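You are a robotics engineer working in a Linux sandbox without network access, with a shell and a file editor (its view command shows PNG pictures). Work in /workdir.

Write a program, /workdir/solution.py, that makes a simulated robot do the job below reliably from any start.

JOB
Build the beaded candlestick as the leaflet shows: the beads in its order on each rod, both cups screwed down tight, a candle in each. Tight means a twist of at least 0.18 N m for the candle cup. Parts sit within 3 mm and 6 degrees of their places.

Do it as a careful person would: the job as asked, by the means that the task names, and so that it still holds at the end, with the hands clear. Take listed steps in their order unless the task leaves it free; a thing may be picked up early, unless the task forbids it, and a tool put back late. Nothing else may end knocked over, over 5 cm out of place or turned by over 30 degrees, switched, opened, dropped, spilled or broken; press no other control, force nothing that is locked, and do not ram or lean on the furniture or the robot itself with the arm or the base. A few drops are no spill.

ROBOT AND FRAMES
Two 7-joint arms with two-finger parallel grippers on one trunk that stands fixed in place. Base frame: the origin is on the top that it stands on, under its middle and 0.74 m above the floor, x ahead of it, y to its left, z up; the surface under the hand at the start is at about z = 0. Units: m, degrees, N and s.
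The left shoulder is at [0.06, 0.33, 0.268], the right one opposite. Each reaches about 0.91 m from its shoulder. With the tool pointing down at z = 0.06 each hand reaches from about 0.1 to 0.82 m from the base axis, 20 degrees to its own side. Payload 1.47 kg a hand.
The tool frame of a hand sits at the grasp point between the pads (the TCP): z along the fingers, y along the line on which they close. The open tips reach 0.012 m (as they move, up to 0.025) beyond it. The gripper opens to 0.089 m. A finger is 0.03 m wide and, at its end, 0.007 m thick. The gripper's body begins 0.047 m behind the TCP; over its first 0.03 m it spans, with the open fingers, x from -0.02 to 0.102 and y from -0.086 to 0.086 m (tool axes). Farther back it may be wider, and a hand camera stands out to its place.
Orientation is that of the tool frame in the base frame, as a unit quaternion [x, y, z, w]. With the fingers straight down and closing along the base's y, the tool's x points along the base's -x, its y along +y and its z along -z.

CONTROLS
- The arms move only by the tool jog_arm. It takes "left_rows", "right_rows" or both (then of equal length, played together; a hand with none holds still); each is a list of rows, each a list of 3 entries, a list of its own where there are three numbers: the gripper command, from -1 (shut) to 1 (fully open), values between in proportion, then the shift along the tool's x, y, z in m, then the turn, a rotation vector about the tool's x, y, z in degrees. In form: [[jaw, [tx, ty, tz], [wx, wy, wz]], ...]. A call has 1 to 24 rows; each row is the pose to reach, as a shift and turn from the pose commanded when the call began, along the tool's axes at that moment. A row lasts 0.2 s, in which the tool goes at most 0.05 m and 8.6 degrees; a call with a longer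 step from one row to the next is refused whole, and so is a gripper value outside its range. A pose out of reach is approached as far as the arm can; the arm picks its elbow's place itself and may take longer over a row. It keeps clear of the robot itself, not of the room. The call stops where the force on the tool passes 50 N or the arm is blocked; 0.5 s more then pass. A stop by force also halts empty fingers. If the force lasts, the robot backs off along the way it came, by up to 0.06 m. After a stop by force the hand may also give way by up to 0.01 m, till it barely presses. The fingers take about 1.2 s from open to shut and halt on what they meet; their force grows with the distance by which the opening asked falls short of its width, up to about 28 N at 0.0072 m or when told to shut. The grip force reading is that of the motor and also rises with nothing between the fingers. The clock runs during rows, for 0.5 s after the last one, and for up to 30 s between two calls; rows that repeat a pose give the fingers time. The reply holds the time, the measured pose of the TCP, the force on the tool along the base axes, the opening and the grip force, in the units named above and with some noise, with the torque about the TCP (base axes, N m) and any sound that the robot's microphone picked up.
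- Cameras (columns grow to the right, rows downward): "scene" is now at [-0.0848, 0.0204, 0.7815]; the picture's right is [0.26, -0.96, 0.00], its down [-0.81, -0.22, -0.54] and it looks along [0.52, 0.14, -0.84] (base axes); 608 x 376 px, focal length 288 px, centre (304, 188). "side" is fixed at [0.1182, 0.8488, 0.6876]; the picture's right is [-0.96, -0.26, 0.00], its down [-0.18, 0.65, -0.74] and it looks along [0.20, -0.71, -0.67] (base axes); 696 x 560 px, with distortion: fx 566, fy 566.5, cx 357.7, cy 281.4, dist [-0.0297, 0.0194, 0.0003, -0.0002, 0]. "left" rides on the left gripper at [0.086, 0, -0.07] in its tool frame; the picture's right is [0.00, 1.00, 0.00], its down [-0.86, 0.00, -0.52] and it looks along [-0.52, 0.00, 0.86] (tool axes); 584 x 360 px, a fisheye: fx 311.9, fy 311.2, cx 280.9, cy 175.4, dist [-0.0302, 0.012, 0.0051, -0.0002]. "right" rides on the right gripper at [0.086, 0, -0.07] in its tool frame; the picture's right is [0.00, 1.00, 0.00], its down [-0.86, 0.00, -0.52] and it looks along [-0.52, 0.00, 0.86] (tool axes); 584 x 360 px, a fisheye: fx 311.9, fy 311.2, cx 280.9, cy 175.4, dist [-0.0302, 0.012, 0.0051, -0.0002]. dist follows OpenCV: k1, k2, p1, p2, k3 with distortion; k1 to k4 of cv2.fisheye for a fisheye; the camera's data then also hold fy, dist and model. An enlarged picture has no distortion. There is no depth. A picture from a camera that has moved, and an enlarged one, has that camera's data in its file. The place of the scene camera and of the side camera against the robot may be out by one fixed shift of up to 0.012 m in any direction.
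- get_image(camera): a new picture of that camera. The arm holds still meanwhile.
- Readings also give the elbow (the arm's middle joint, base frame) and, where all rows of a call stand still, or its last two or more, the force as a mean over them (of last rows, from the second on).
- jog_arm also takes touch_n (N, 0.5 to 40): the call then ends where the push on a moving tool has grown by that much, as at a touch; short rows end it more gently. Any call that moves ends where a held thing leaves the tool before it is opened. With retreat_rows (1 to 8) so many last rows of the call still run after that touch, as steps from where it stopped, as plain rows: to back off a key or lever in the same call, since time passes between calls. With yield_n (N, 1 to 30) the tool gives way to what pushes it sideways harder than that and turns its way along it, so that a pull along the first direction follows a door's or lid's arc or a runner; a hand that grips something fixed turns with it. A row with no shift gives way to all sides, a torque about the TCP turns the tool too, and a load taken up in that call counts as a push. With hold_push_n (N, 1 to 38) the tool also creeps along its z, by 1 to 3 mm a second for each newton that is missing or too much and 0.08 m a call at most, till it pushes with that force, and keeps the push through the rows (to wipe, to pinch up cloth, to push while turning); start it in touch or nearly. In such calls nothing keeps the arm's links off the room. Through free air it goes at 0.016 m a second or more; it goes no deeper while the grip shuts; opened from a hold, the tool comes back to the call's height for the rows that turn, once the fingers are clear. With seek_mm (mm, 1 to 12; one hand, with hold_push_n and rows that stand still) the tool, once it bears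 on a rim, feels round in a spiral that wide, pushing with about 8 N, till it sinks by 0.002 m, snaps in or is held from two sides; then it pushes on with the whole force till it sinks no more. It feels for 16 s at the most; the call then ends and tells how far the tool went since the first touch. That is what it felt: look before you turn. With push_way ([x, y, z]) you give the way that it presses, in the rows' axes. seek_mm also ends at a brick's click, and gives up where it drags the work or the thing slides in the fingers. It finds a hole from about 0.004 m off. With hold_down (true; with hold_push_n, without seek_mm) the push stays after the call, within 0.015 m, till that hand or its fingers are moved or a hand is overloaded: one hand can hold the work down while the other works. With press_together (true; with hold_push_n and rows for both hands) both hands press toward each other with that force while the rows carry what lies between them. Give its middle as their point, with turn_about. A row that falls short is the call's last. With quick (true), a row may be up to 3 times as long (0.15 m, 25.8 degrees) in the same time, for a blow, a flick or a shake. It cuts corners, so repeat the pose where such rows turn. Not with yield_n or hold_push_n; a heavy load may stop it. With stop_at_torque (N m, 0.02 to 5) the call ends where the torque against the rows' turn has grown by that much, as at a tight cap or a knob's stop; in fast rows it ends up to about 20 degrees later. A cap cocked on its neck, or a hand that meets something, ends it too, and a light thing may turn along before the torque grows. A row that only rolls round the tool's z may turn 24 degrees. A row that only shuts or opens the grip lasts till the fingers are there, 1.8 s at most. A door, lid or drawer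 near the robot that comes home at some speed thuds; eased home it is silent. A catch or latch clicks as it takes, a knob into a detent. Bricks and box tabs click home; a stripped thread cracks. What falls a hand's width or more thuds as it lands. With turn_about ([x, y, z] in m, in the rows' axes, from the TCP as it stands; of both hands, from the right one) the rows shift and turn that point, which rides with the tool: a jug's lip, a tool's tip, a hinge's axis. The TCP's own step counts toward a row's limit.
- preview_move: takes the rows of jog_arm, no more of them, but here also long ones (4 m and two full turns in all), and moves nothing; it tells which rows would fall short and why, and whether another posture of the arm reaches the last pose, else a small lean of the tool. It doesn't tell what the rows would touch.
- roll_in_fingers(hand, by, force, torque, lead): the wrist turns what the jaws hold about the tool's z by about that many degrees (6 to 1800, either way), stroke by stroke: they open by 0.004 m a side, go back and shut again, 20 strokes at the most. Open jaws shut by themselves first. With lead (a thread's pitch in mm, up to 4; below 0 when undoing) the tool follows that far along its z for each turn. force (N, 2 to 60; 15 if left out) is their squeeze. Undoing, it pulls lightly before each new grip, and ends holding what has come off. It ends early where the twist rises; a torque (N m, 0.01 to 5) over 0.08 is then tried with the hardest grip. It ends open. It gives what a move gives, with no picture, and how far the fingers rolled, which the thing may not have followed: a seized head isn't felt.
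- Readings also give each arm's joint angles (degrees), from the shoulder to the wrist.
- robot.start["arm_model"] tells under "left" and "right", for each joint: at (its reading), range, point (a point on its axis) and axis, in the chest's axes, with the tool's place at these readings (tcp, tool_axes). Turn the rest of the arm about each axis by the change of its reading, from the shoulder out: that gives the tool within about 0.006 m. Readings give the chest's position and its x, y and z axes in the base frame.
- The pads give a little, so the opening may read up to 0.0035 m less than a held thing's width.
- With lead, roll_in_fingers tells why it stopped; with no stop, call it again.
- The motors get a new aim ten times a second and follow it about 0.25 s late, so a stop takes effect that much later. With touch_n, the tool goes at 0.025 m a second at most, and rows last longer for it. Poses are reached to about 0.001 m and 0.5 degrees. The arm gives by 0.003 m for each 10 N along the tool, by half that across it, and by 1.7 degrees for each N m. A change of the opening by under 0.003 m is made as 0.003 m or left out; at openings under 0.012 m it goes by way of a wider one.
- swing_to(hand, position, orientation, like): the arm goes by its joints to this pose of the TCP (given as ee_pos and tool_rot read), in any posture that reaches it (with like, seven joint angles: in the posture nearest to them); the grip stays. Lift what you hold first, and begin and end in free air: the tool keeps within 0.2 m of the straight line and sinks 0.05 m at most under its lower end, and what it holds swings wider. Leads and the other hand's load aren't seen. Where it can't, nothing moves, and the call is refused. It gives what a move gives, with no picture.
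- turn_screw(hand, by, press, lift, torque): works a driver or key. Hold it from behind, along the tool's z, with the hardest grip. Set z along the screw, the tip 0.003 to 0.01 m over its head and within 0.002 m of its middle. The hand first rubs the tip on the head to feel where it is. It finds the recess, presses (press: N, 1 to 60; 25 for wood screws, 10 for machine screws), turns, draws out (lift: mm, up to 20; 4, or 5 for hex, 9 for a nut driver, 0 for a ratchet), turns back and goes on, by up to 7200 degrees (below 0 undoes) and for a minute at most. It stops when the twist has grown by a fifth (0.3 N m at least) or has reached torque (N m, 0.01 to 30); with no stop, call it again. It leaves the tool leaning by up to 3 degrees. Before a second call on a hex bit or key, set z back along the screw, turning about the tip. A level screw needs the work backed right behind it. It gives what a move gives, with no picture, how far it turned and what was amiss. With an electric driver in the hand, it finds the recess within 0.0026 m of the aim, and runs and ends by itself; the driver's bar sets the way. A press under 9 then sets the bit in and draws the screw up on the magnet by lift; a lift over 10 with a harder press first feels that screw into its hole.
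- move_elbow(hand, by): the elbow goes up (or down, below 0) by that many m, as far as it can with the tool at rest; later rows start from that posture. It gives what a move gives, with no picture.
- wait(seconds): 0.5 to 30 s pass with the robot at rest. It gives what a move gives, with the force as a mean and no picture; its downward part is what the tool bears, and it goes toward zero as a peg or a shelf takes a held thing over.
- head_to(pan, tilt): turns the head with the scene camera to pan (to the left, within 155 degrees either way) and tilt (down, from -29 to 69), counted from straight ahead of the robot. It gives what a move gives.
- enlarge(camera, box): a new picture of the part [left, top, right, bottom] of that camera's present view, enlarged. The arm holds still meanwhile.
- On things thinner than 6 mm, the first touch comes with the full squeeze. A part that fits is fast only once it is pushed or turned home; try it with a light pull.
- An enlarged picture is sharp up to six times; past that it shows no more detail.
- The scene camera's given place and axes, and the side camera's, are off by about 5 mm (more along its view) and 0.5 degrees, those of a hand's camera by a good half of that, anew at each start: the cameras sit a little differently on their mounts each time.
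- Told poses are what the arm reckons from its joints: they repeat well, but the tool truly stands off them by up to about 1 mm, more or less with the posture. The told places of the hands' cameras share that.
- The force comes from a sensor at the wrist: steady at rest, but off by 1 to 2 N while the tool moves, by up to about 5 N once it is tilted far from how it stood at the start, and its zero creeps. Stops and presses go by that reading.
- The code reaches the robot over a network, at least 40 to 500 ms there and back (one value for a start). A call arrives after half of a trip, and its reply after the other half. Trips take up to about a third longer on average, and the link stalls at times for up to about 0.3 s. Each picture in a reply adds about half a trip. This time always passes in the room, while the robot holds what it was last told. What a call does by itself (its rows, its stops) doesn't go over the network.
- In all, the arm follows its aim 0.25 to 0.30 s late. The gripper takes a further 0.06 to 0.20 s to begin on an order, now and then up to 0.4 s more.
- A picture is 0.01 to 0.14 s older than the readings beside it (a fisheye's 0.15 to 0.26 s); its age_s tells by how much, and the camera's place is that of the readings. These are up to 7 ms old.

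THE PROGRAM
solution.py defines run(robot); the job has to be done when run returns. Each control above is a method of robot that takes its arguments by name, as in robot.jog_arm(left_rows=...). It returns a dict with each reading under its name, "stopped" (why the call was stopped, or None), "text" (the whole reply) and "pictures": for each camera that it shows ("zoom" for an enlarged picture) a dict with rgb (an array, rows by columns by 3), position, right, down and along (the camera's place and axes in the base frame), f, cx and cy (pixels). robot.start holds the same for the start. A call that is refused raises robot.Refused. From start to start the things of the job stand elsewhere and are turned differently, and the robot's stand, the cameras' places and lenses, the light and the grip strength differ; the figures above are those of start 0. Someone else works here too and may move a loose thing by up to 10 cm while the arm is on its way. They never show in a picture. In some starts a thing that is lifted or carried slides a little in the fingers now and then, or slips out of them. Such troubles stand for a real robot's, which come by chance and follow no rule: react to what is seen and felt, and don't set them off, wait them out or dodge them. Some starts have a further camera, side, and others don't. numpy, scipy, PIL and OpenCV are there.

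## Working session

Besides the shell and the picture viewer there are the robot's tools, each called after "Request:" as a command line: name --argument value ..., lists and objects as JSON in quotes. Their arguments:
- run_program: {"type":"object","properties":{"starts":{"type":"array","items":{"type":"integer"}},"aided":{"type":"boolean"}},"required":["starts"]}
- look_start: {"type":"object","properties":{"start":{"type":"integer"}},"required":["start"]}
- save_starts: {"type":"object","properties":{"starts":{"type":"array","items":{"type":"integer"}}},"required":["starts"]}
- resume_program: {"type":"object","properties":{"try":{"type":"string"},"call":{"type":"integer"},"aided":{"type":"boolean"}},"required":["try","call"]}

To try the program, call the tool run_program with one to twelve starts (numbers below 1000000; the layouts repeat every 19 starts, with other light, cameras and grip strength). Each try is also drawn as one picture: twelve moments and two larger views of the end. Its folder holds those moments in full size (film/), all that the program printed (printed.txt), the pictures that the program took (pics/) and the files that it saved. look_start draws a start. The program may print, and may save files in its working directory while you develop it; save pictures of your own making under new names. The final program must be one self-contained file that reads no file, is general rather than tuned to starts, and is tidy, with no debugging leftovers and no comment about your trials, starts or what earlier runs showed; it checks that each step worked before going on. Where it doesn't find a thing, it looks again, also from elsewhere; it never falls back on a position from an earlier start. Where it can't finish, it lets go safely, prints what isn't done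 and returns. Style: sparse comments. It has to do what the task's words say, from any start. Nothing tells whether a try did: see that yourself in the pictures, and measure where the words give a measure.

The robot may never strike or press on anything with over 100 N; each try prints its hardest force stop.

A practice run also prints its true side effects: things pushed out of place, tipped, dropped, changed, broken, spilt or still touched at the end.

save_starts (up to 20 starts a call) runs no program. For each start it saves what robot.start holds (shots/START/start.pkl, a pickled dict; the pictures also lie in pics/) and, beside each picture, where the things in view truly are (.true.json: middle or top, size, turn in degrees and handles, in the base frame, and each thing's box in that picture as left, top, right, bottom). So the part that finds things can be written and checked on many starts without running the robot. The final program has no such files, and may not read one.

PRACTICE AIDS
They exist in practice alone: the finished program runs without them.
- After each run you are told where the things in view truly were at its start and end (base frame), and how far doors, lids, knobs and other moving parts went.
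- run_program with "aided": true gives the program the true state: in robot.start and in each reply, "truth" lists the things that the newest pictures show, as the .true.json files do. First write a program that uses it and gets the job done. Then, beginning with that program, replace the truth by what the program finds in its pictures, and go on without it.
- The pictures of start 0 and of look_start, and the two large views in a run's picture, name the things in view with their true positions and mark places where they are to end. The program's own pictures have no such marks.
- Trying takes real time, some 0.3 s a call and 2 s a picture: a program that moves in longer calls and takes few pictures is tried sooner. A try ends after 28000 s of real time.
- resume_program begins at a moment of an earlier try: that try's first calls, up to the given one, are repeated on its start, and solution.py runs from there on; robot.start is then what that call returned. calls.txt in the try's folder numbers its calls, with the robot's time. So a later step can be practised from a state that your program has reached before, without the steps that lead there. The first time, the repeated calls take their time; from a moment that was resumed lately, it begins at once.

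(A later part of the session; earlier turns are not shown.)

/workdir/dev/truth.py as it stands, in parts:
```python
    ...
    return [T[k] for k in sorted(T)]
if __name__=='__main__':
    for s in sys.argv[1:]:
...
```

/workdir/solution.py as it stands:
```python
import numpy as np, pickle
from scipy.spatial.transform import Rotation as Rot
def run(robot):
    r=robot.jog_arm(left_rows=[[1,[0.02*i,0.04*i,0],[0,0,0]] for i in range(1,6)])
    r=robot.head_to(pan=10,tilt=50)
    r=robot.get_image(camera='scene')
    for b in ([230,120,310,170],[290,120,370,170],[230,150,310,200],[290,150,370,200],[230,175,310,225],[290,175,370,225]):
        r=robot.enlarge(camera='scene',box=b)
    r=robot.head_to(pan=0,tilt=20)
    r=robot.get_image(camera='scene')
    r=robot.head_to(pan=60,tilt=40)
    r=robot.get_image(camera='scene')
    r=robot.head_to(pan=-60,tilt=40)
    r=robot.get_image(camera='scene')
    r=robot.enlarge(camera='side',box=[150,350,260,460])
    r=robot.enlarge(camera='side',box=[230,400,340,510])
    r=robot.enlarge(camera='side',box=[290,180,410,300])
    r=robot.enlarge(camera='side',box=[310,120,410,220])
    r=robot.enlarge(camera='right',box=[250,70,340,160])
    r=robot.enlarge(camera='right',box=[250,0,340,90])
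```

Request:
run_program --starts '[0]'

```text
start 0: the program ran to its end; ended at 11 s after 21 calls; force stops 0; side effects: none; picture: runs/004_start0/film.png
truly, at the start (base frame, m): candlestick base middle [0.345, 0.081, 0.086], turned -11.0 degrees; spacer bead middle [0.335, 0.394, 0.015], turned -90.0 degrees; round bead middle [0.31, -0.084, 0.021], turned 176.0 degrees; disc bead middle [0.282, 0.374, 0.006], turned -123.0 degrees; barrel bead middle [0.308, -0.03, 0.023], turned -108.0 degrees; disc bead middle [0.47, 0.341, 0.015], turned 117.0 degrees; round bead middle [0.438, -0.062, 0.021], turned 83.0 degrees; small bead middle [0.455, 0.28, 0.019], turned -90.0 degrees; spacer bead middle [0.418, -0.193, 0.015], turned -84.0 degrees; drip dish middle [0.324, 0.508, 0.014], turned -54.0 degrees; beeswax candle middle [0.471, 0.442, 0.047], turned -79.0 degrees; spacer bead middle [0.324, 0.32, 0.015], turned 2.0 degrees; barrel bead middle [0.367, -0.11, 0.023], turned 93.0 degrees; disc bead middle [0.437, 0.396, 0.015], turned 20.0 degrees; small bead middle [0.352, 0.218, 0.01], turned 21.0 degrees; round bead middle [0.428, 0.182, 0.012], turned 80.0 degrees
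truly, at the end (base frame, m): candlestick base middle [0.345, 0.081, 0.086], turned -11.0 degrees; spacer bead middle [0.335, 0.394, 0.015], turned -90.0 degrees; round bead middle [0.31, -0.084, 0.021], turned 176.0 degrees; disc bead middle [0.282, 0.374, 0.006], turned -123.0 degrees; barrel bead middle [0.308, -0.03, 0.023], turned -108.0 degrees; disc bead middle [0.47, 0.341, 0.015], turned 117.0 degrees; round bead middle [0.438, -0.062, 0.021], turned 83.0 degrees; small bead middle [0.455, 0.28, 0.019], turned -90.0 degrees; spacer bead middle [0.418, -0.193, 0.015], turned -84.0 degrees; drip dish middle [0.324, 0.508, 0.014], turned -54.0 degrees; beeswax candle middle [0.471, 0.442, 0.047], turned -79.0 degrees; spacer bead middle [0.324, 0.32, 0.015], turned 2.0 degrees; barrel bead middle [0.367, -0.11, 0.023], turned 93.0 degrees; disc bead middle [0.437, 0.396, 0.015], turned 20.0 degrees; small bead middle [0.352, 0.218, 0.01], turned 21.0 degrees; round bead middle [0.428, 0.182, 0.012], turned 80.0 degrees
```

```bash
cd /workdir; cat > dev/mont.py <<'E'
import sys,cv2,numpy as np,os
def mont(files,out,cols=3,w=584,label=True):
    ims=[]
    for f in files:
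        im=cv2.imread(f) if isinstance(f,str) else f
        s=w/im.shape[1]
        im=cv2.resize(im,None,fx=s,fy=s,interpolation=cv2.INTER_AREA if s<1 else cv2.INTER_CUBIC)[:, :w]
        if label and isinstance(f,str): cv2.putText(im,os.path.basename(f)[:-4],(3,14),0,0.5,(0,255,255),1,cv2.LINE_AA)
        ims.append(im)
    rows=[]
    for i in range(0,len(ims),cols):
        r=ims[i:i+cols]; h=max(a.shape[0] for a in r)
        row=np.zeros((h,w*cols,3),np.uint8)
        for j,a in enumerate(r): row[:a.shape[0],j*w:j*w+a.shape[1]]=a
        rows.append(row)
    cv2.imwrite(out,np.vstack(rows))
if __name__=='__main__':
    mont(sys.argv[4:],sys.argv[1],int(sys.argv[2]),int(sys.argv[3]))
E
cd runs/004_start0/pics; python3 /workdir/dev/mont.py /workdir/view/a.png 2 800 00[4-9]_zoom.png;  python3 /workdir/dev/mont.py /workdir/view/b.png 3 560 01[0-5]_scene.png 01[6-9]_zoom.png 02*_zoom.png
```

```text
(no output)
```

View /workdir/view/a.png

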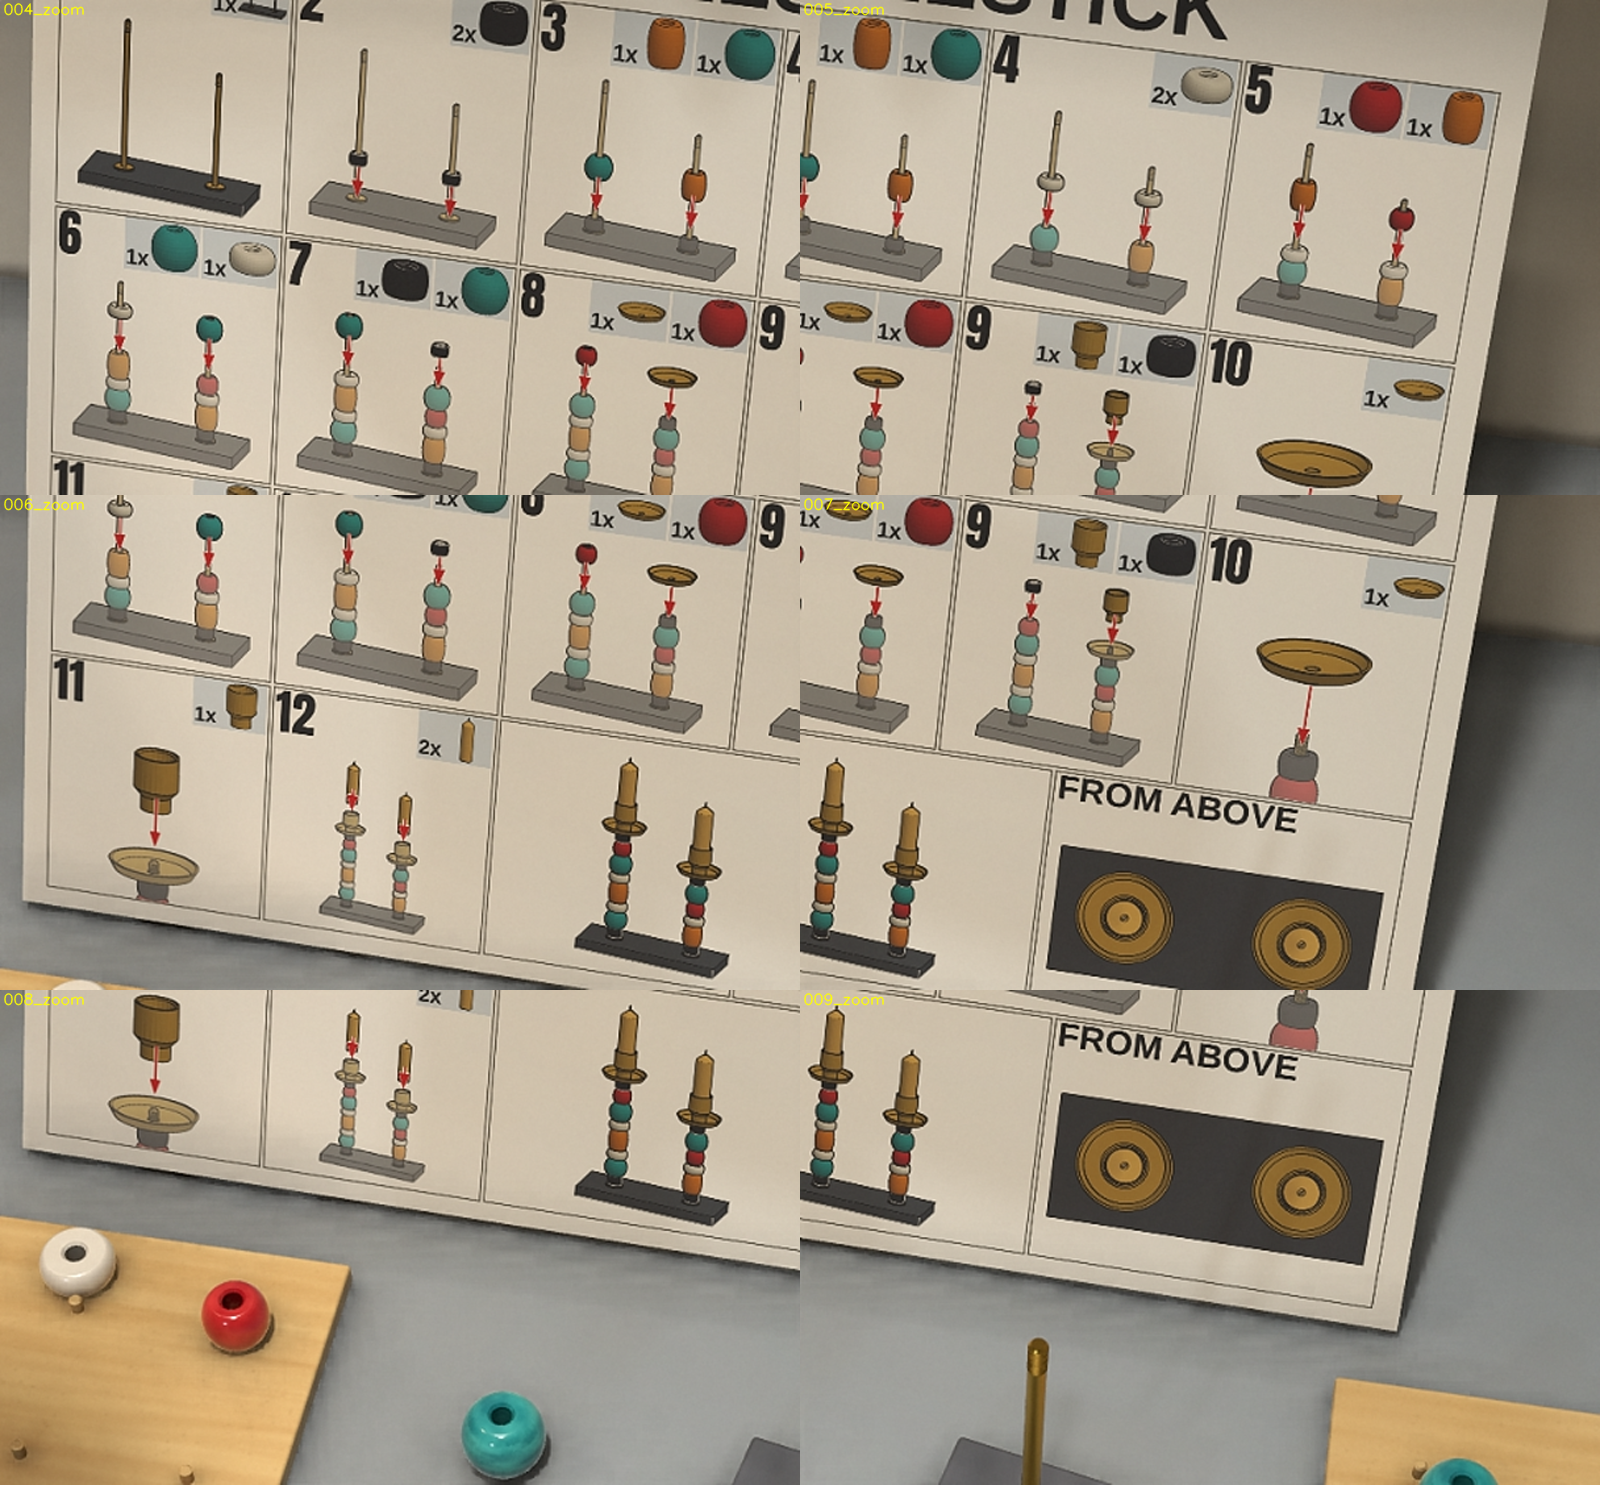

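View /workdir/view/b.png

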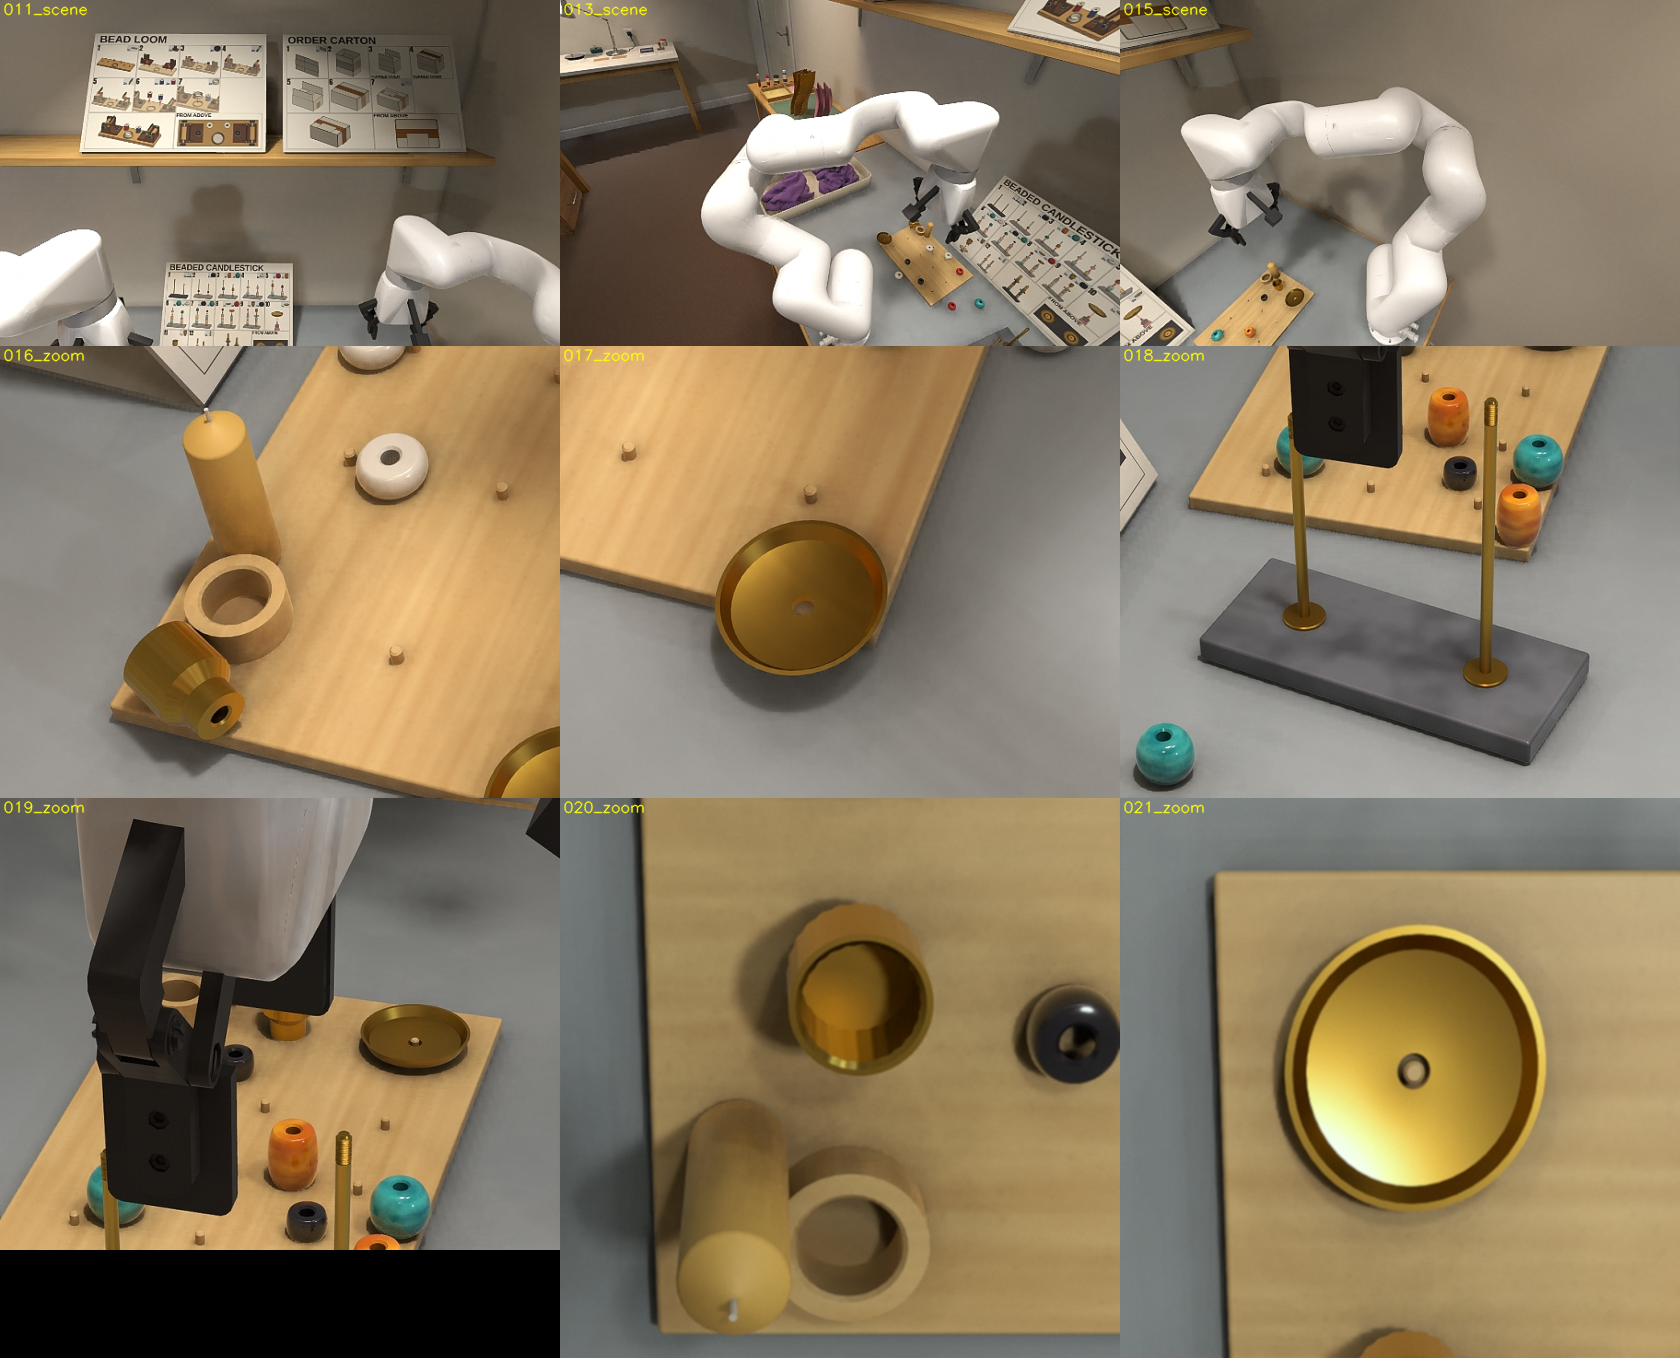

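```bash
cd /workdir; cat > dev/xlib.py <<'E'
import numpy as np, pickle, cv2, os, time
from scipy.spatial.transform import Rotation as Rot
np.set_printoptions(precision=4,suppress=True,linewidth=200)
def down(yaw,tilt=0):
    R0=np.diag([-1.,1,-1])
    return Rot.from_euler('z',yaw,degrees=True).as_matrix()@R0@Rot.from_euler('y',-tilt,degrees=True).as_matrix()
class X:
    def __init__(s,robot):
        s.robot=robot; s.r=robot.start; s.jaw={h:(s.r[h+'_gripper_width']/0.089*2-1 if s.r[h+'_finger_force']<5 else -1) for h in('left','right')}; s.log=[]
        s.jaw={h:float(np.clip(v,-1,1)) for h,v in s.jaw.items()}
    def call(s,name,**k):
        r=getattr(s.robot,name)(**k)
        if 'left_ee_pos' in r: s.r=r
        return r
    def pose(s,h):
        return np.array(s.r[h+'_ee_pos']),Rot.from_quat(s.r[h+'_tool_rot']).as_matrix()
    def rows(s,h,p,R,step=0.045,astep=8,jaw=None):
        p0,R0=s.pose(h)
        d=R0.T@(np.array(p)-p0); w=Rot.from_matrix(R0.T@R).as_rotvec(degrees=True)
        n=int(max(1,np.ceil(np.linalg.norm(d)/step),np.ceil(np.linalg.norm(w)/astep)))
        return [[s.jaw[h] if jaw is None else jaw,(d*i/n).tolist(),(w*i/n).tolist()] for i in range(1,n+1)]
    def move(s,h,p,R=None,step=0.045,fix=True,**k):
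        if R is None: R=s.pose(h)[1]
        for it in range(6):
            rows=s.rows(h,p,R,step)
            last=len(rows)<=23
            rows=rows[:23]
            if last and not k: rows=rows+[rows[-1]]
            r=s.call('jog_arm',**{h+'_rows':rows},**k)
            if r['stopped']: print('STOP',r['stopped']); return r
            if last:
                e=np.linalg.norm(s.pose(h)[0]-p)
                if k or not fix or e<0.0003 or it>=2: break
        if e>0.002: print('short',e,r['text'][-400:])
        return r
    def grip(s,h,w):
        s.jaw[h]=float(np.clip(w/0.089*2-1,-1,1))
        return s.call('jog_arm',**{h+'_rows':[[s.jaw[h],[0,0,0],[0,0,0]]]*2})
    def say(s,h,tag=''):
        r=s.r; print(tag,'t',r['t'],h,r[h+'_ee_pos'],r[h+'_tool_rot'],'F',r[h+'_contact_force'],'T',r[h+'_wrist_torque'],'w',r[h+'_gripper_width'],r[h+'_finger_force'],'q',r[h+'_joint angles'],r['stopped'])
    def extra(s,r=None):
        r=r or s.r
        print('   |'.join(l for l in r['text'].split('\n') if not l.startswith(('left_','right_','chest','head pan','t:'))))
    def pic(s,cam):
        r=s.robot.get_image(camera=cam); s.log.append((cam,r)); return r['pictures'][cam]
    def zoom(s,cam,box):
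        r=s.robot.enlarge(camera=cam,box=[int(round(b)) for b in box]); s.log.append((cam,r)); return r['pictures']['zoom']
    def handpix(s,h,P):
        p,R=s.pose(h); q=R.T@(np.array(P)-p)-np.array([0.086,0,-0.07])
        a=np.radians(31.2); c=np.array([q[1],-np.cos(a)*q[0]-np.sin(a)*q[2],-np.sin(a)*q[0]+np.cos(a)*q[2]])
        th=np.arctan2(np.hypot(c[0],c[1]),c[2]); rr=th*(1-0.0302*th**2+0.012*th**4)*311.9/max(1e-9,np.hypot(c[0],c[1]))
        return 280.9+c[0]*rr,175.4+c[1]*rr,np.linalg.norm(c)
    def zoomat(s,h,P,rad):
        u,v,d=s.handpix(h,P); k=311.9*rad/d
        return s.zoom(h,[max(0,u-k),max(0,v-k),min(584,u+k),min(360,v+k)])
    def save(s,name='log.pkl'):
        pickle.dump(s.log,open(name,'wb'))
E
cat > dev/e.py <<'E'
def run(robot):
    x=X(robot)
    print(os.getcwd(),os.listdir('.')[:10])
    print(robot.preview_move(left_rows=[[1,[0.2,0.2,0.1],[0,0,0]],[1,[0.23,0.27,0.31],[0,0,0]]])['text'])
    r=robot.preview_move(left_rows=[[1,[0.05,0.05,0.1],[0,0,0]]]); print(r)
    x.move('left',[0.33,0.25,0.3],down(0))
    x.move('left',[0.2,0.15,0.1],down(0)); x.say('left')
    for w in (0.089,0.06,0.04,0.03,0.02,0.01,0):
        x.grip('left',w); x.say('left','w%.3f'%w)
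        x.move('left',[0.2,0.15,0.032],down(0))
        r=x.move('left',[0.2,0.15,0.0],down(0),step=0.002,touch_n=2); x.say('left','touch'); x.extra()
        x.call('wait',seconds=0.5); x.say('left','rest')
        x.move('left',[0.2,0.15,0.04],down(0))
    x.move('left',[0.2,0.15,0.3],down(0))
    x.move('left',[0.35,0.15,0.3],down(0))
    x.grip('left',0.03)
    x.move('right',[0.35,-0.12,0.33],down(0))
    x.move('right',[0.35,-0.05,0.42],down(90,45)); x.say('right'); x.extra()
    x.pic('right')
    x.zoomat('right',[0.35,0.15,0.36],0.11)
    x.zoomat('right',[0.35,0.15,0.31],0.05)
    x.move('left',[0.35,0.15,0.3],down(-90)); x.say('left')
    x.pic('right')
    x.zoomat('right',[0.35,0.15,0.36],0.11)
    x.zoomat('right',[0.35,0.15,0.31],0.05)
    x.grip('left',0.089)
    x.zoomat('right',[0.35,0.15,0.36],0.11)
    x.grip('left',0.0)
    x.zoomat('right',[0.35,0.15,0.36],0.11)
    x.pic('left')
    x.pic('scene')
    x.save()
E
cat dev/xlib.py dev/e.py > solution.py; python3 -c "
import sys; sys.path.insert(0,'dev')
from xlib import *
print(down(0,30)); print(down(90,45))"
```

```text
[[-0.866  0.     0.5  ]
 [ 0.     1.     0.   ]
 [-0.5    0.    -0.866]]
[[-0.     -1.      0.    ]
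 [-0.7071  0.      0.7071]
 [-0.7071  0.     -0.7071]]
```

Request:
run_program --starts '[0]'

```text
start 0: the program ran to its end; ended at 104 s after 93 calls; force stops 0; side effects: pressed on wallx- with the arm or base; picture: runs/005_start0/film.png
truly, at the start (base frame, m): candlestick base middle [0.345, 0.081, 0.086], turned -11.0 degrees; spacer bead middle [0.335, 0.394, 0.015], turned -90.0 degrees; round bead middle [0.31, -0.084, 0.021], turned 176.0 degrees; disc bead middle [0.282, 0.374, 0.006], turned -123.0 degrees; barrel bead middle [0.308, -0.03, 0.023], turned -108.0 degrees; disc bead middle [0.47, 0.341, 0.015], turned 117.0 degrees; round bead middle [0.438, -0.062, 0.021], turned 83.0 degrees; small bead middle [0.455, 0.28, 0.019], turned -90.0 degrees; spacer bead middle [0.418, -0.193, 0.015], turned -84.0 degrees; drip dish middle [0.324, 0.508, 0.014], turned -54.0 degrees; beeswax candle middle [0.471, 0.442, 0.047], turned -79.0 degrees; spacer bead middle [0.324, 0.32, 0.015], turned 2.0 degrees; barrel bead middle [0.367, -0.11, 0.023], turned 93.0 degrees; disc bead middle [0.437, 0.396, 0.015], turned 20.0 degrees; small bead middle [0.352, 0.218, 0.01], turned 21.0 degrees; round bead middle [0.428, 0.182, 0.012], turned 80.0 degrees
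truly, at the end (base frame, m): candlestick base middle [0.345, 0.081, 0.086], turned -11.0 degrees; spacer bead middle [0.335, 0.394, 0.015], turned -90.0 degrees; round bead middle [0.31, -0.084, 0.021], turned 176.0 degrees; disc bead middle [0.282, 0.374, 0.006], turned -123.0 degrees; barrel bead middle [0.308, -0.03, 0.023], turned -108.0 degrees; disc bead middle [0.47, 0.341, 0.015], turned 117.0 degrees; round bead middle [0.438, -0.062, 0.021], turned 83.0 degrees; small bead middle [0.455, 0.28, 0.019], turned -90.0 degrees; spacer bead middle [0.418, -0.193, 0.015], turned -84.0 degrees; drip dish middle [0.324, 0.508, 0.014], turned -54.0 degrees; beeswax candle middle [0.471, 0.442, 0.047], turned -79.0 degrees; spacer bead middle [0.324, 0.32, 0.015], turned 2.0 degrees; barrel bead middle [0.367, -0.11, 0.023], turned 93.0 degrees; disc bead middle [0.437, 0.396, 0.015], turned 20.0 degrees; small bead middle [0.352, 0.218, 0.01], turned 21.0 degrees; round bead middle [0.428, 0.182, 0.012], turned 80.0 degrees
changed by as much as was asked; the commanded pose now lies on the row's line, as far along as the tool got
left joints allow a turn about the tool's z of: [90.0, -170.0]   |stopped in row 6 (left hand): the force on the tool changed by as much as was asked; the commanded pose now lies on the row's line, as far along as the tool got
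rest t 64.1 left [0.2007, 0.1503, 0.025] [0.0, 1.0, -0.002, 0.0] F [-0.4, 0.3, 0.3] T [-0.06, -0.08, -0.01] w 0.0099 0.1 q [53.0, -19.0, -1.7, 177.6, -1.3, 21.3, -127.4] None
w0.000 t 68.6 left [0.2004, 0.15, 0.0399] [0.0, 1.0, -0.001, 0.0] F [-0.3, 0.6, -0.4] T [-0.1, -0.05, -0.01] w 0.0 22.9 q [53.1, -24.2, -1.6, 177.3, -1.3, 26.9, -127.2] None
STOP stopped in row 6 (left hand): the force on the tool changed by as much as was asked; the commanded pose now lies on the row's line, as far along as the tool got
touch t 73.5 left [0.2, 0.1488, 0.0241] [0.0, 1.0, 0.004, -0.001] F [-1.1, 0.5, 1.9] T [-0.1, 0.0, 0.01] w 0.0 22.1 q [53.3, -18.2, -1.3, 177.0, -1.5, 21.6, -126.6] stopped in row 6 (left hand): the force on the tool changed by as much as was asked; the commanded pose now lies on the row's line, as far along as the tool got
left joints allow a turn about the tool's z of: [90.0, -180.0]   |stopped in row 6 (left hand): the force on the tool changed by as much as was asked; the commanded pose now lies on the row's line, as far along as the tool got
rest t 74.5 left [0.1997, 0.15, 0.0242] [0.0, 1.0, 0.004, -0.001] F [-0.2, 0.6, 0.0] T [-0.09, -0.05, 0.0] w 0.0 22.1 q [53.2, -18.4, -1.4, 177.2, -1.6, 21.6, -126.7] None
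STOP stopped in row 8 (right hand): the arm was blocked (forearm on something outside); the commanded pose is now the measured one
 t 93.8 right [0.3597, -0.082, 0.3655] [-0.306, 0.937, 0.111, 0.131] F [0.2, 0.0, 0.0] T [-0.02, 0.02, 0.01] w 0.0889 0.0 q [55.7, -33.6, -14.9, 130.0, -3.0, 63.5, -173.4] stopped in row 8 (right hand): the arm was blocked (forearm on something outside); the commanded pose is now the measured one
right joints allow a turn about the tool's z of: [360.0, -50.0]   |the right forearm leant on something, up to 246 N   |hardest press of base, trunk or arm so far: 215 N   |stops so far: 1   |stopped in row 8 (right hand): the arm was blocked (forearm on something outside); the commanded pose is now the measured one
 t 99.4 left [0.35, 0.1498, 0.2995] [0.707, 0.707, 0.003, 0.001] F [-0.2, 0.4, 0.0] T [-0.06, -0.03, 0.0] w 0.0299 0.0 q [141.1, -88.3, -44.3, 122.9, -59.7, 125.9, -175.4] None
```

```bash
cd /workdir; d=$(ls -d runs/*|tail -1); cut -c1-700 $d/printed.txt; ls $d $d/pics
```

```text
/workdir/runs/005_start0 ['.link', 'solution.py', 'printed.txt', 'pics']
left hand would fall short: row 1, 2 (row 1: the arm would meet the robot's body; short by 0.03 m and 0.0 degrees; no clear posture reaches the last pose from here)
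{'stopped': None, 'text': 'every row is in reach', 'every row is in reach': '', 'pictures': {}}
 t 7.8 left [0.1998, 0.1501, 0.1007] [0.0, 1.0, -0.003, 0.0] F [-0.5, 0.7, -0.1] T [-0.08, -0.08, -0.01] w 0.0889 0.0 q [52.2, -41.1, -0.3, 174.0, -0.1, 46.9, -128.0] None
w0.089 t 8.8 left [0.1998, 0.1501, 0.1008] [0.0, 1.0, -0.003, 0.0] F [-0.5, 0.5, -0.1] T [-0.06, -0.08, -0.01] w 0.0889 0.0 q [52.2, -41.1, -0.3, 173.9, -0.1, 46.9, -128.0] None
STOP stopped in row 12 (left hand): the force on the tool changed by as much as was asked; the commanded pose now lies on the row's line, as far along as the tool got
touch t 15.0 left [0.2001, 0.15, 0.0122] [0.0, 1.0, -0.002, 0.001] F [0.2, 0.3, 0.7] T [0.01, 0.02, 0.0] w 0.0889 0.0 q [52.6, -14.2, -0.8, 177.6, -0.3, 16.4, -127.8] stopped in row 12 (left hand): the force on the tool changed by as much as was asked; the commanded pose now lies on the row's line, as far along as the tool got
left joints allow a turn about the tool's z of: [90.0, -170.0]   |stopped in row 12 (left hand): the force on the tool changed by as much as was asked; the commanded pose now lies on the row's line, as far along as the tool got
rest t 16.1 left [0.2001, 0.1501, 0.0122] [0.0, 1.0, -0.003, 0.001] F [0.4, 0.0, 0.6] T [0.0, 0.02, -0.01] w 0.0889 0.0 q [52.7, -14.3, -0.8, 177.7, -0.3, 16.3, -127.9] None
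w0.060 t 19.1 left [0.1999, 0.1499, 0.04] [0.0, 1.0, 0.002, 0.0] F [-0.5, 0.5, -0.3] T [-0.07, -0.07, -0.01] w 0.0601 0.1 q [52.6, -24.1, -0.5, 177.1, -0.6, 27.1, -127.3] None
STOP stopped in row 8 (left hand): the force on the tool changed by as much as was asked; the commanded pose now lies on the row's line, as far along as the tool got
touch t 24.2 left [0.1995, 0.1496, 0.0212] [0.0, 1.0, -0.002, 0.0] F [0.0, 0.4, 0.6] T [-0.06, -0.02, 0.0] w 0.0601 0.1 q [52.9, -17.6, -0.9, 177.6, -0.5, 19.8, -127.5] stopped in row 8 (left hand): the force on the tool changed by as much as was asked; the commanded pose now lies on the row's line, as far along as the tool got
left joints allow a turn about the tool's z of: [90.0, -170.0]   |stopped in row 8 (left hand): the force on the tool changed by as much as was asked; the commanded pose now lies on the row's line, as far along as the tool got
rest t 25.3 left [0.1995, 0.1497, 0.0212] [0.0, 1.0, -0.002, 0.0] F [0.1, 0.3, 0.6] T [-0.05, -0.02, 0.0] w 0.0601 0.0 q [52.9, -17.6, -0.9, 177.7, -0.5, 19.8, -127.5] None
w0.040 t 29.7 left [0.1994, 0.1505, 0.0404] [0.0, 1.0, 0.001, 0.0] F [-0.2, 0.3, 0.0] T [-0.04, -0.02, 0.0] w 0.04 0.0 q [52.7, -24.6, -0.7, 177.3, -0.9, 27.4, -127.2] None
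STOP stopped in row 6 (left hand): the force on the tool changed by as much as was asked; the commanded pose now lies on the row's line, as far along as the tool got
touch t 34.5 left [0.2, 0.1496, 0.024] [0.0, 1.0, -0.001, 0.0] F [-0.6, 0.0, 0.7] T [-0.05, -0.03, 0.0] w 0.04 0.1 q [52.9, -18.6, -1.1, 177.5, -0.7, 21.0, -127.4] stopped in row 6 (left hand): the force on the tool changed by as much as was asked; the commanded pose now lies on the row's line, as far along as the tool got
left joints allow a turn about the tool's z of: [90.0, -180.0]   |stopped in row 6 (left hand): the force on the tool changed by as much as was asked; the commanded pose now lies on the row's line, as far along as the tool got
rest t 35.7 left [0.2, 0.1498, 0.024] [0.0, 1.0, -0.002, 0.0] F [-0.2, 0.3, 0.4] T [-0.07, -0.04, -0.01] w 0.04 0.0 q [52.9, -18.7, -1.1, 177.6, -0.7, 20.9, -127.5] None
w0.030 t 38.1 left [0.1999, 0.1498, 0.0398] [0.0, 1.0, 0.003, -0.001] F [-0.6, 0.4, -0.1] T [-0.05, -0.1, 0.0] w 0.0299 0.0 q [52.8, -24.0, -0.9, 177.0, -1.0, 27.2, -127.1] None
STOP stopped in row 6 (left hand): the force on the tool changed by as much as was asked; the commanded pose now lies on the row's line, as far along as the tool got
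touch t 42.9 left [0.2004, 0.1491, 0.0248] [0.0, 1.0, -0.002, 0.001] F [-0.2, -0.1, 0.2] T [0.0, -0.06, 0.0] w 0.0299 0.0 q [53.0, -18.8, -1.3, 177.5, -0.9, 21.1, -127.4] stopped in row 6 (left hand): the force on the tool changed by as much as was asked; the commanded pose now lies on the row's line, as far along as the tool got
left joints allow a turn about the tool's z of: [90.0, -180.0]   |stopped in row 6 (left hand): the force on the tool changed by as much as was asked; the commanded pose now lies on the row's line, as far along as the tool got
rest t 44.0 left [0.2003, 0.1492, 0.0249] [0.0, 1.0, -0.002, 0.001] F [-0.3, -0.2, 0.1] T [0.01, -0.06, 0.0] w 0.0299 0.2 q [53.0, -18.8, -1.3, 177.5, -0.9, 21.1, -127.4] None
w0.020 t 48.2 left [0.2, 0.1497, 0.0399] [0.0, 1.0, -0.002, 0.001] F [-0.5, 0.4, -0.3] T [-0.06, -0.08, -0.01] w 0.02 0.0 q [53.0, -24.4, -1.3, 177.4, -1.0, 26.7, -127.3] None
STOP stopped in row 6 (left hand): the force on the tool changed by as much as was asked; the commanded pose now lies on the row's line, as far along as the tool got
touch t 52.9 left [0.2001, 0.1503, 0.0251] [0.0, 1.0, 0.002, -0.001] F [-0.4, 0.1, 0.1] T [-0.02, -0.11, 0.01] w 0.02 0.0 q [52.9, -18.8, -1.2, 177.2, -1.3, 21.9, -127.0] stopped in row 6 (left hand): the force on the tool changed by as much as was asked; the commanded pose now lies on the row's line, as far along as the tool got
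left joints allow a turn about the tool's z of: [90.0, -180.0]   |stopped in row 6 (left hand): the force on the tool changed by as much as was asked; the commanded pose now lies on the row's line, as far along as the tool got
rest t 53.9 left [0.2, 0.1504, 0.0251] [0.0, 1.0, 0.002, -0.001] F [-0.4, 0.1, 0.1] T [-0.03, -0.09, 0.01] w 0.02 0.1 q [52.9, -18.8, -1.2, 177.3, -1.3, 21.9, -127.0] None
w0.010 t 58.4 left [0.2003, 0.1505, 0.0401] [0.0, 1.0, -0.002, 0.0] F [-0.1, 0.4, -0.3] T [-0.06, -0.01, 0.0] w 0.0099 0.0 q [53.0, -24.5, -1.5, 177.4, -1.2, 26.9, -127.4] None
STOP stopped in row 6 (left hand): the force on the tool changed by as much as was asked; the commanded pose now lies on the row's line, as far along as the tool got
touch t 63.1 left [0.2008, 0.1503, 0.025] [0.0, 1.0, -0.001, 0.0] F [-0.6, 0.3, 0.4] T [-0.05, -0.1, -0.01] w 0.0099 0.1 q [53.0, -18.9, -1.7, 177.5, -1.3, 21.3, -127.4] stopped in row 6 (left hand): the force on the tool changed by as much as was asked; the commanded pose now lies on the row's line, as far along as the tool got
left joints allow a turn about the tool's z of: [90.0, -170.0]   |stopped in row 6 (left hand): the force on the tool changed by as much as was asked; the commanded pose now lies on the row's line, as far along as the tool got
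rest t 64.1 left [0.2007, 0.1503, 0.025] [0.0, 1.0, -0.002, 0.0] F [-0.4, 0.3, 0.3] T [-0.06, -0.08, -0.01] w 0.0099 0.1 q [53.0, -19.0, -1.7, 177.6, -1.3, 21.3, -127.4] None
w0.000 t 68.6 left [0.2004, 0.15, 0.0399] [0.0, 1.0, -0.001, 0.0] F [-0.3, 0.6, -0.4] T [-0.1, -0.05, -0.01] w 0.0 22.9 q [53.1, -24.2, -1.6, 177.3, -1.3, 26.9, -127.2] None
STOP stopped in row 6 (left hand): the force on the tool changed by as much as was asked; the commanded pose now lies on the row's line, as far along as the tool got
touch t 73.5 left [0.2, 0.1488, 0.0241] [0.0, 1.0, 0.004, -0.001] F [-1.1, 0.5, 1.9] T [-0.1, 0.0, 0.01] w 0.0 22.1 q [53.3, -18.2, -1.3, 177.0, -1.5, 21.6, -126.6] stopped in row 6 (left hand): the force on the tool changed by as much as was asked; the commanded pose now lies on the row's line, as far along as the tool got
left joints allow a turn about the tool's z of: [90.0, -180.0]   |stopped in row 6 (left hand): the force on the tool changed by as much as was asked; the commanded pose now lies on the row's line, as far along as the tool got
rest t 74.5 left [0.1997, 0.15, 0.0242] [0.0, 1.0, 0.004, -0.001] F [-0.2, 0.6, 0.0] T [-0.09, -0.05, 0.0] w 0.0 22.1 q [53.2, -18.4, -1.4, 177.2, -1.6, 21.6, -126.7] None
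STOP stopped in row 8 (right hand): the arm was blocked (forearm on something outside); the commanded pose is now the measured one
 t 93.8 right [0.3597, -0.082, 0.3655] [-0.306, 0.937, 0.111, 0.131] F [0.2, 0.0, 0.0] T [-0.02, 0.02, 0.01] w 0.0889 0.0 q [55.7, -33.6, -14.9, 130.0, -3.0, 63.5, -173.4] stopped in row 8 (right hand): the arm was blocked (forearm on something outside); the commanded pose is now the measured one
right joints allow a turn about the tool's z of: [360.0, -50.0]   |the right forearm leant on something, up to 246 N   |hardest press of base, trunk or arm so far: 215 N   |stops so far: 1   |stopped in row 8 (right hand): the arm was blocked (forearm on something outside); the commanded pose is now the measured one
 t 99.4 left [0.35, 0.1498, 0.2995] [0.707, 0.707, 0.003, 0.001] F [-0.2, 0.4, 0.0] T [-0.06, -0.03, 0.0] w 0.0299 0.0 q [141.1, -88.3, -44.3, 122.9, -59.7, 125.9, -175.4] None
runs/005_start0:
calls.txt
film
film.png
log.pkl
pics
printed.txt
solution.py

runs/005_start0/pics:
000_left.json
000_left.png
000_right.json
000_right.png
000_scene.json
000_scene.png
000_side.json
000_side.png
096_right.json
096_right.png
097_zoom.json
097_zoom.png
098_zoom.json
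098_zoom.png
103_right.json
103_right.png
104_zoom.json
104_zoom.png
105_zoom.json
105_zoom.png
107_zoom.json
107_zoom.png
109_zoom.json
109_zoom.png
110_left.json
110_left.png
111_scene.json
111_scene.png
```

```bash
cd /workdir/runs/005_start0/pics; python3 /workdir/dev/mont.py /workdir/view/a.png 3 560 097* 098*.png 104*.png 105*.png 107*.png 109*.png 110*.png 111*.png ../film/10*.png 2>/dev/null || python3 /workdir/dev/mont.py /workdir/view/a.png 3 560 097*.png 098*.png 104*.png 105*.png 107*.png 109*.png 110*.png 111*.png ../film/10*.png
```

```text
(no output)
```

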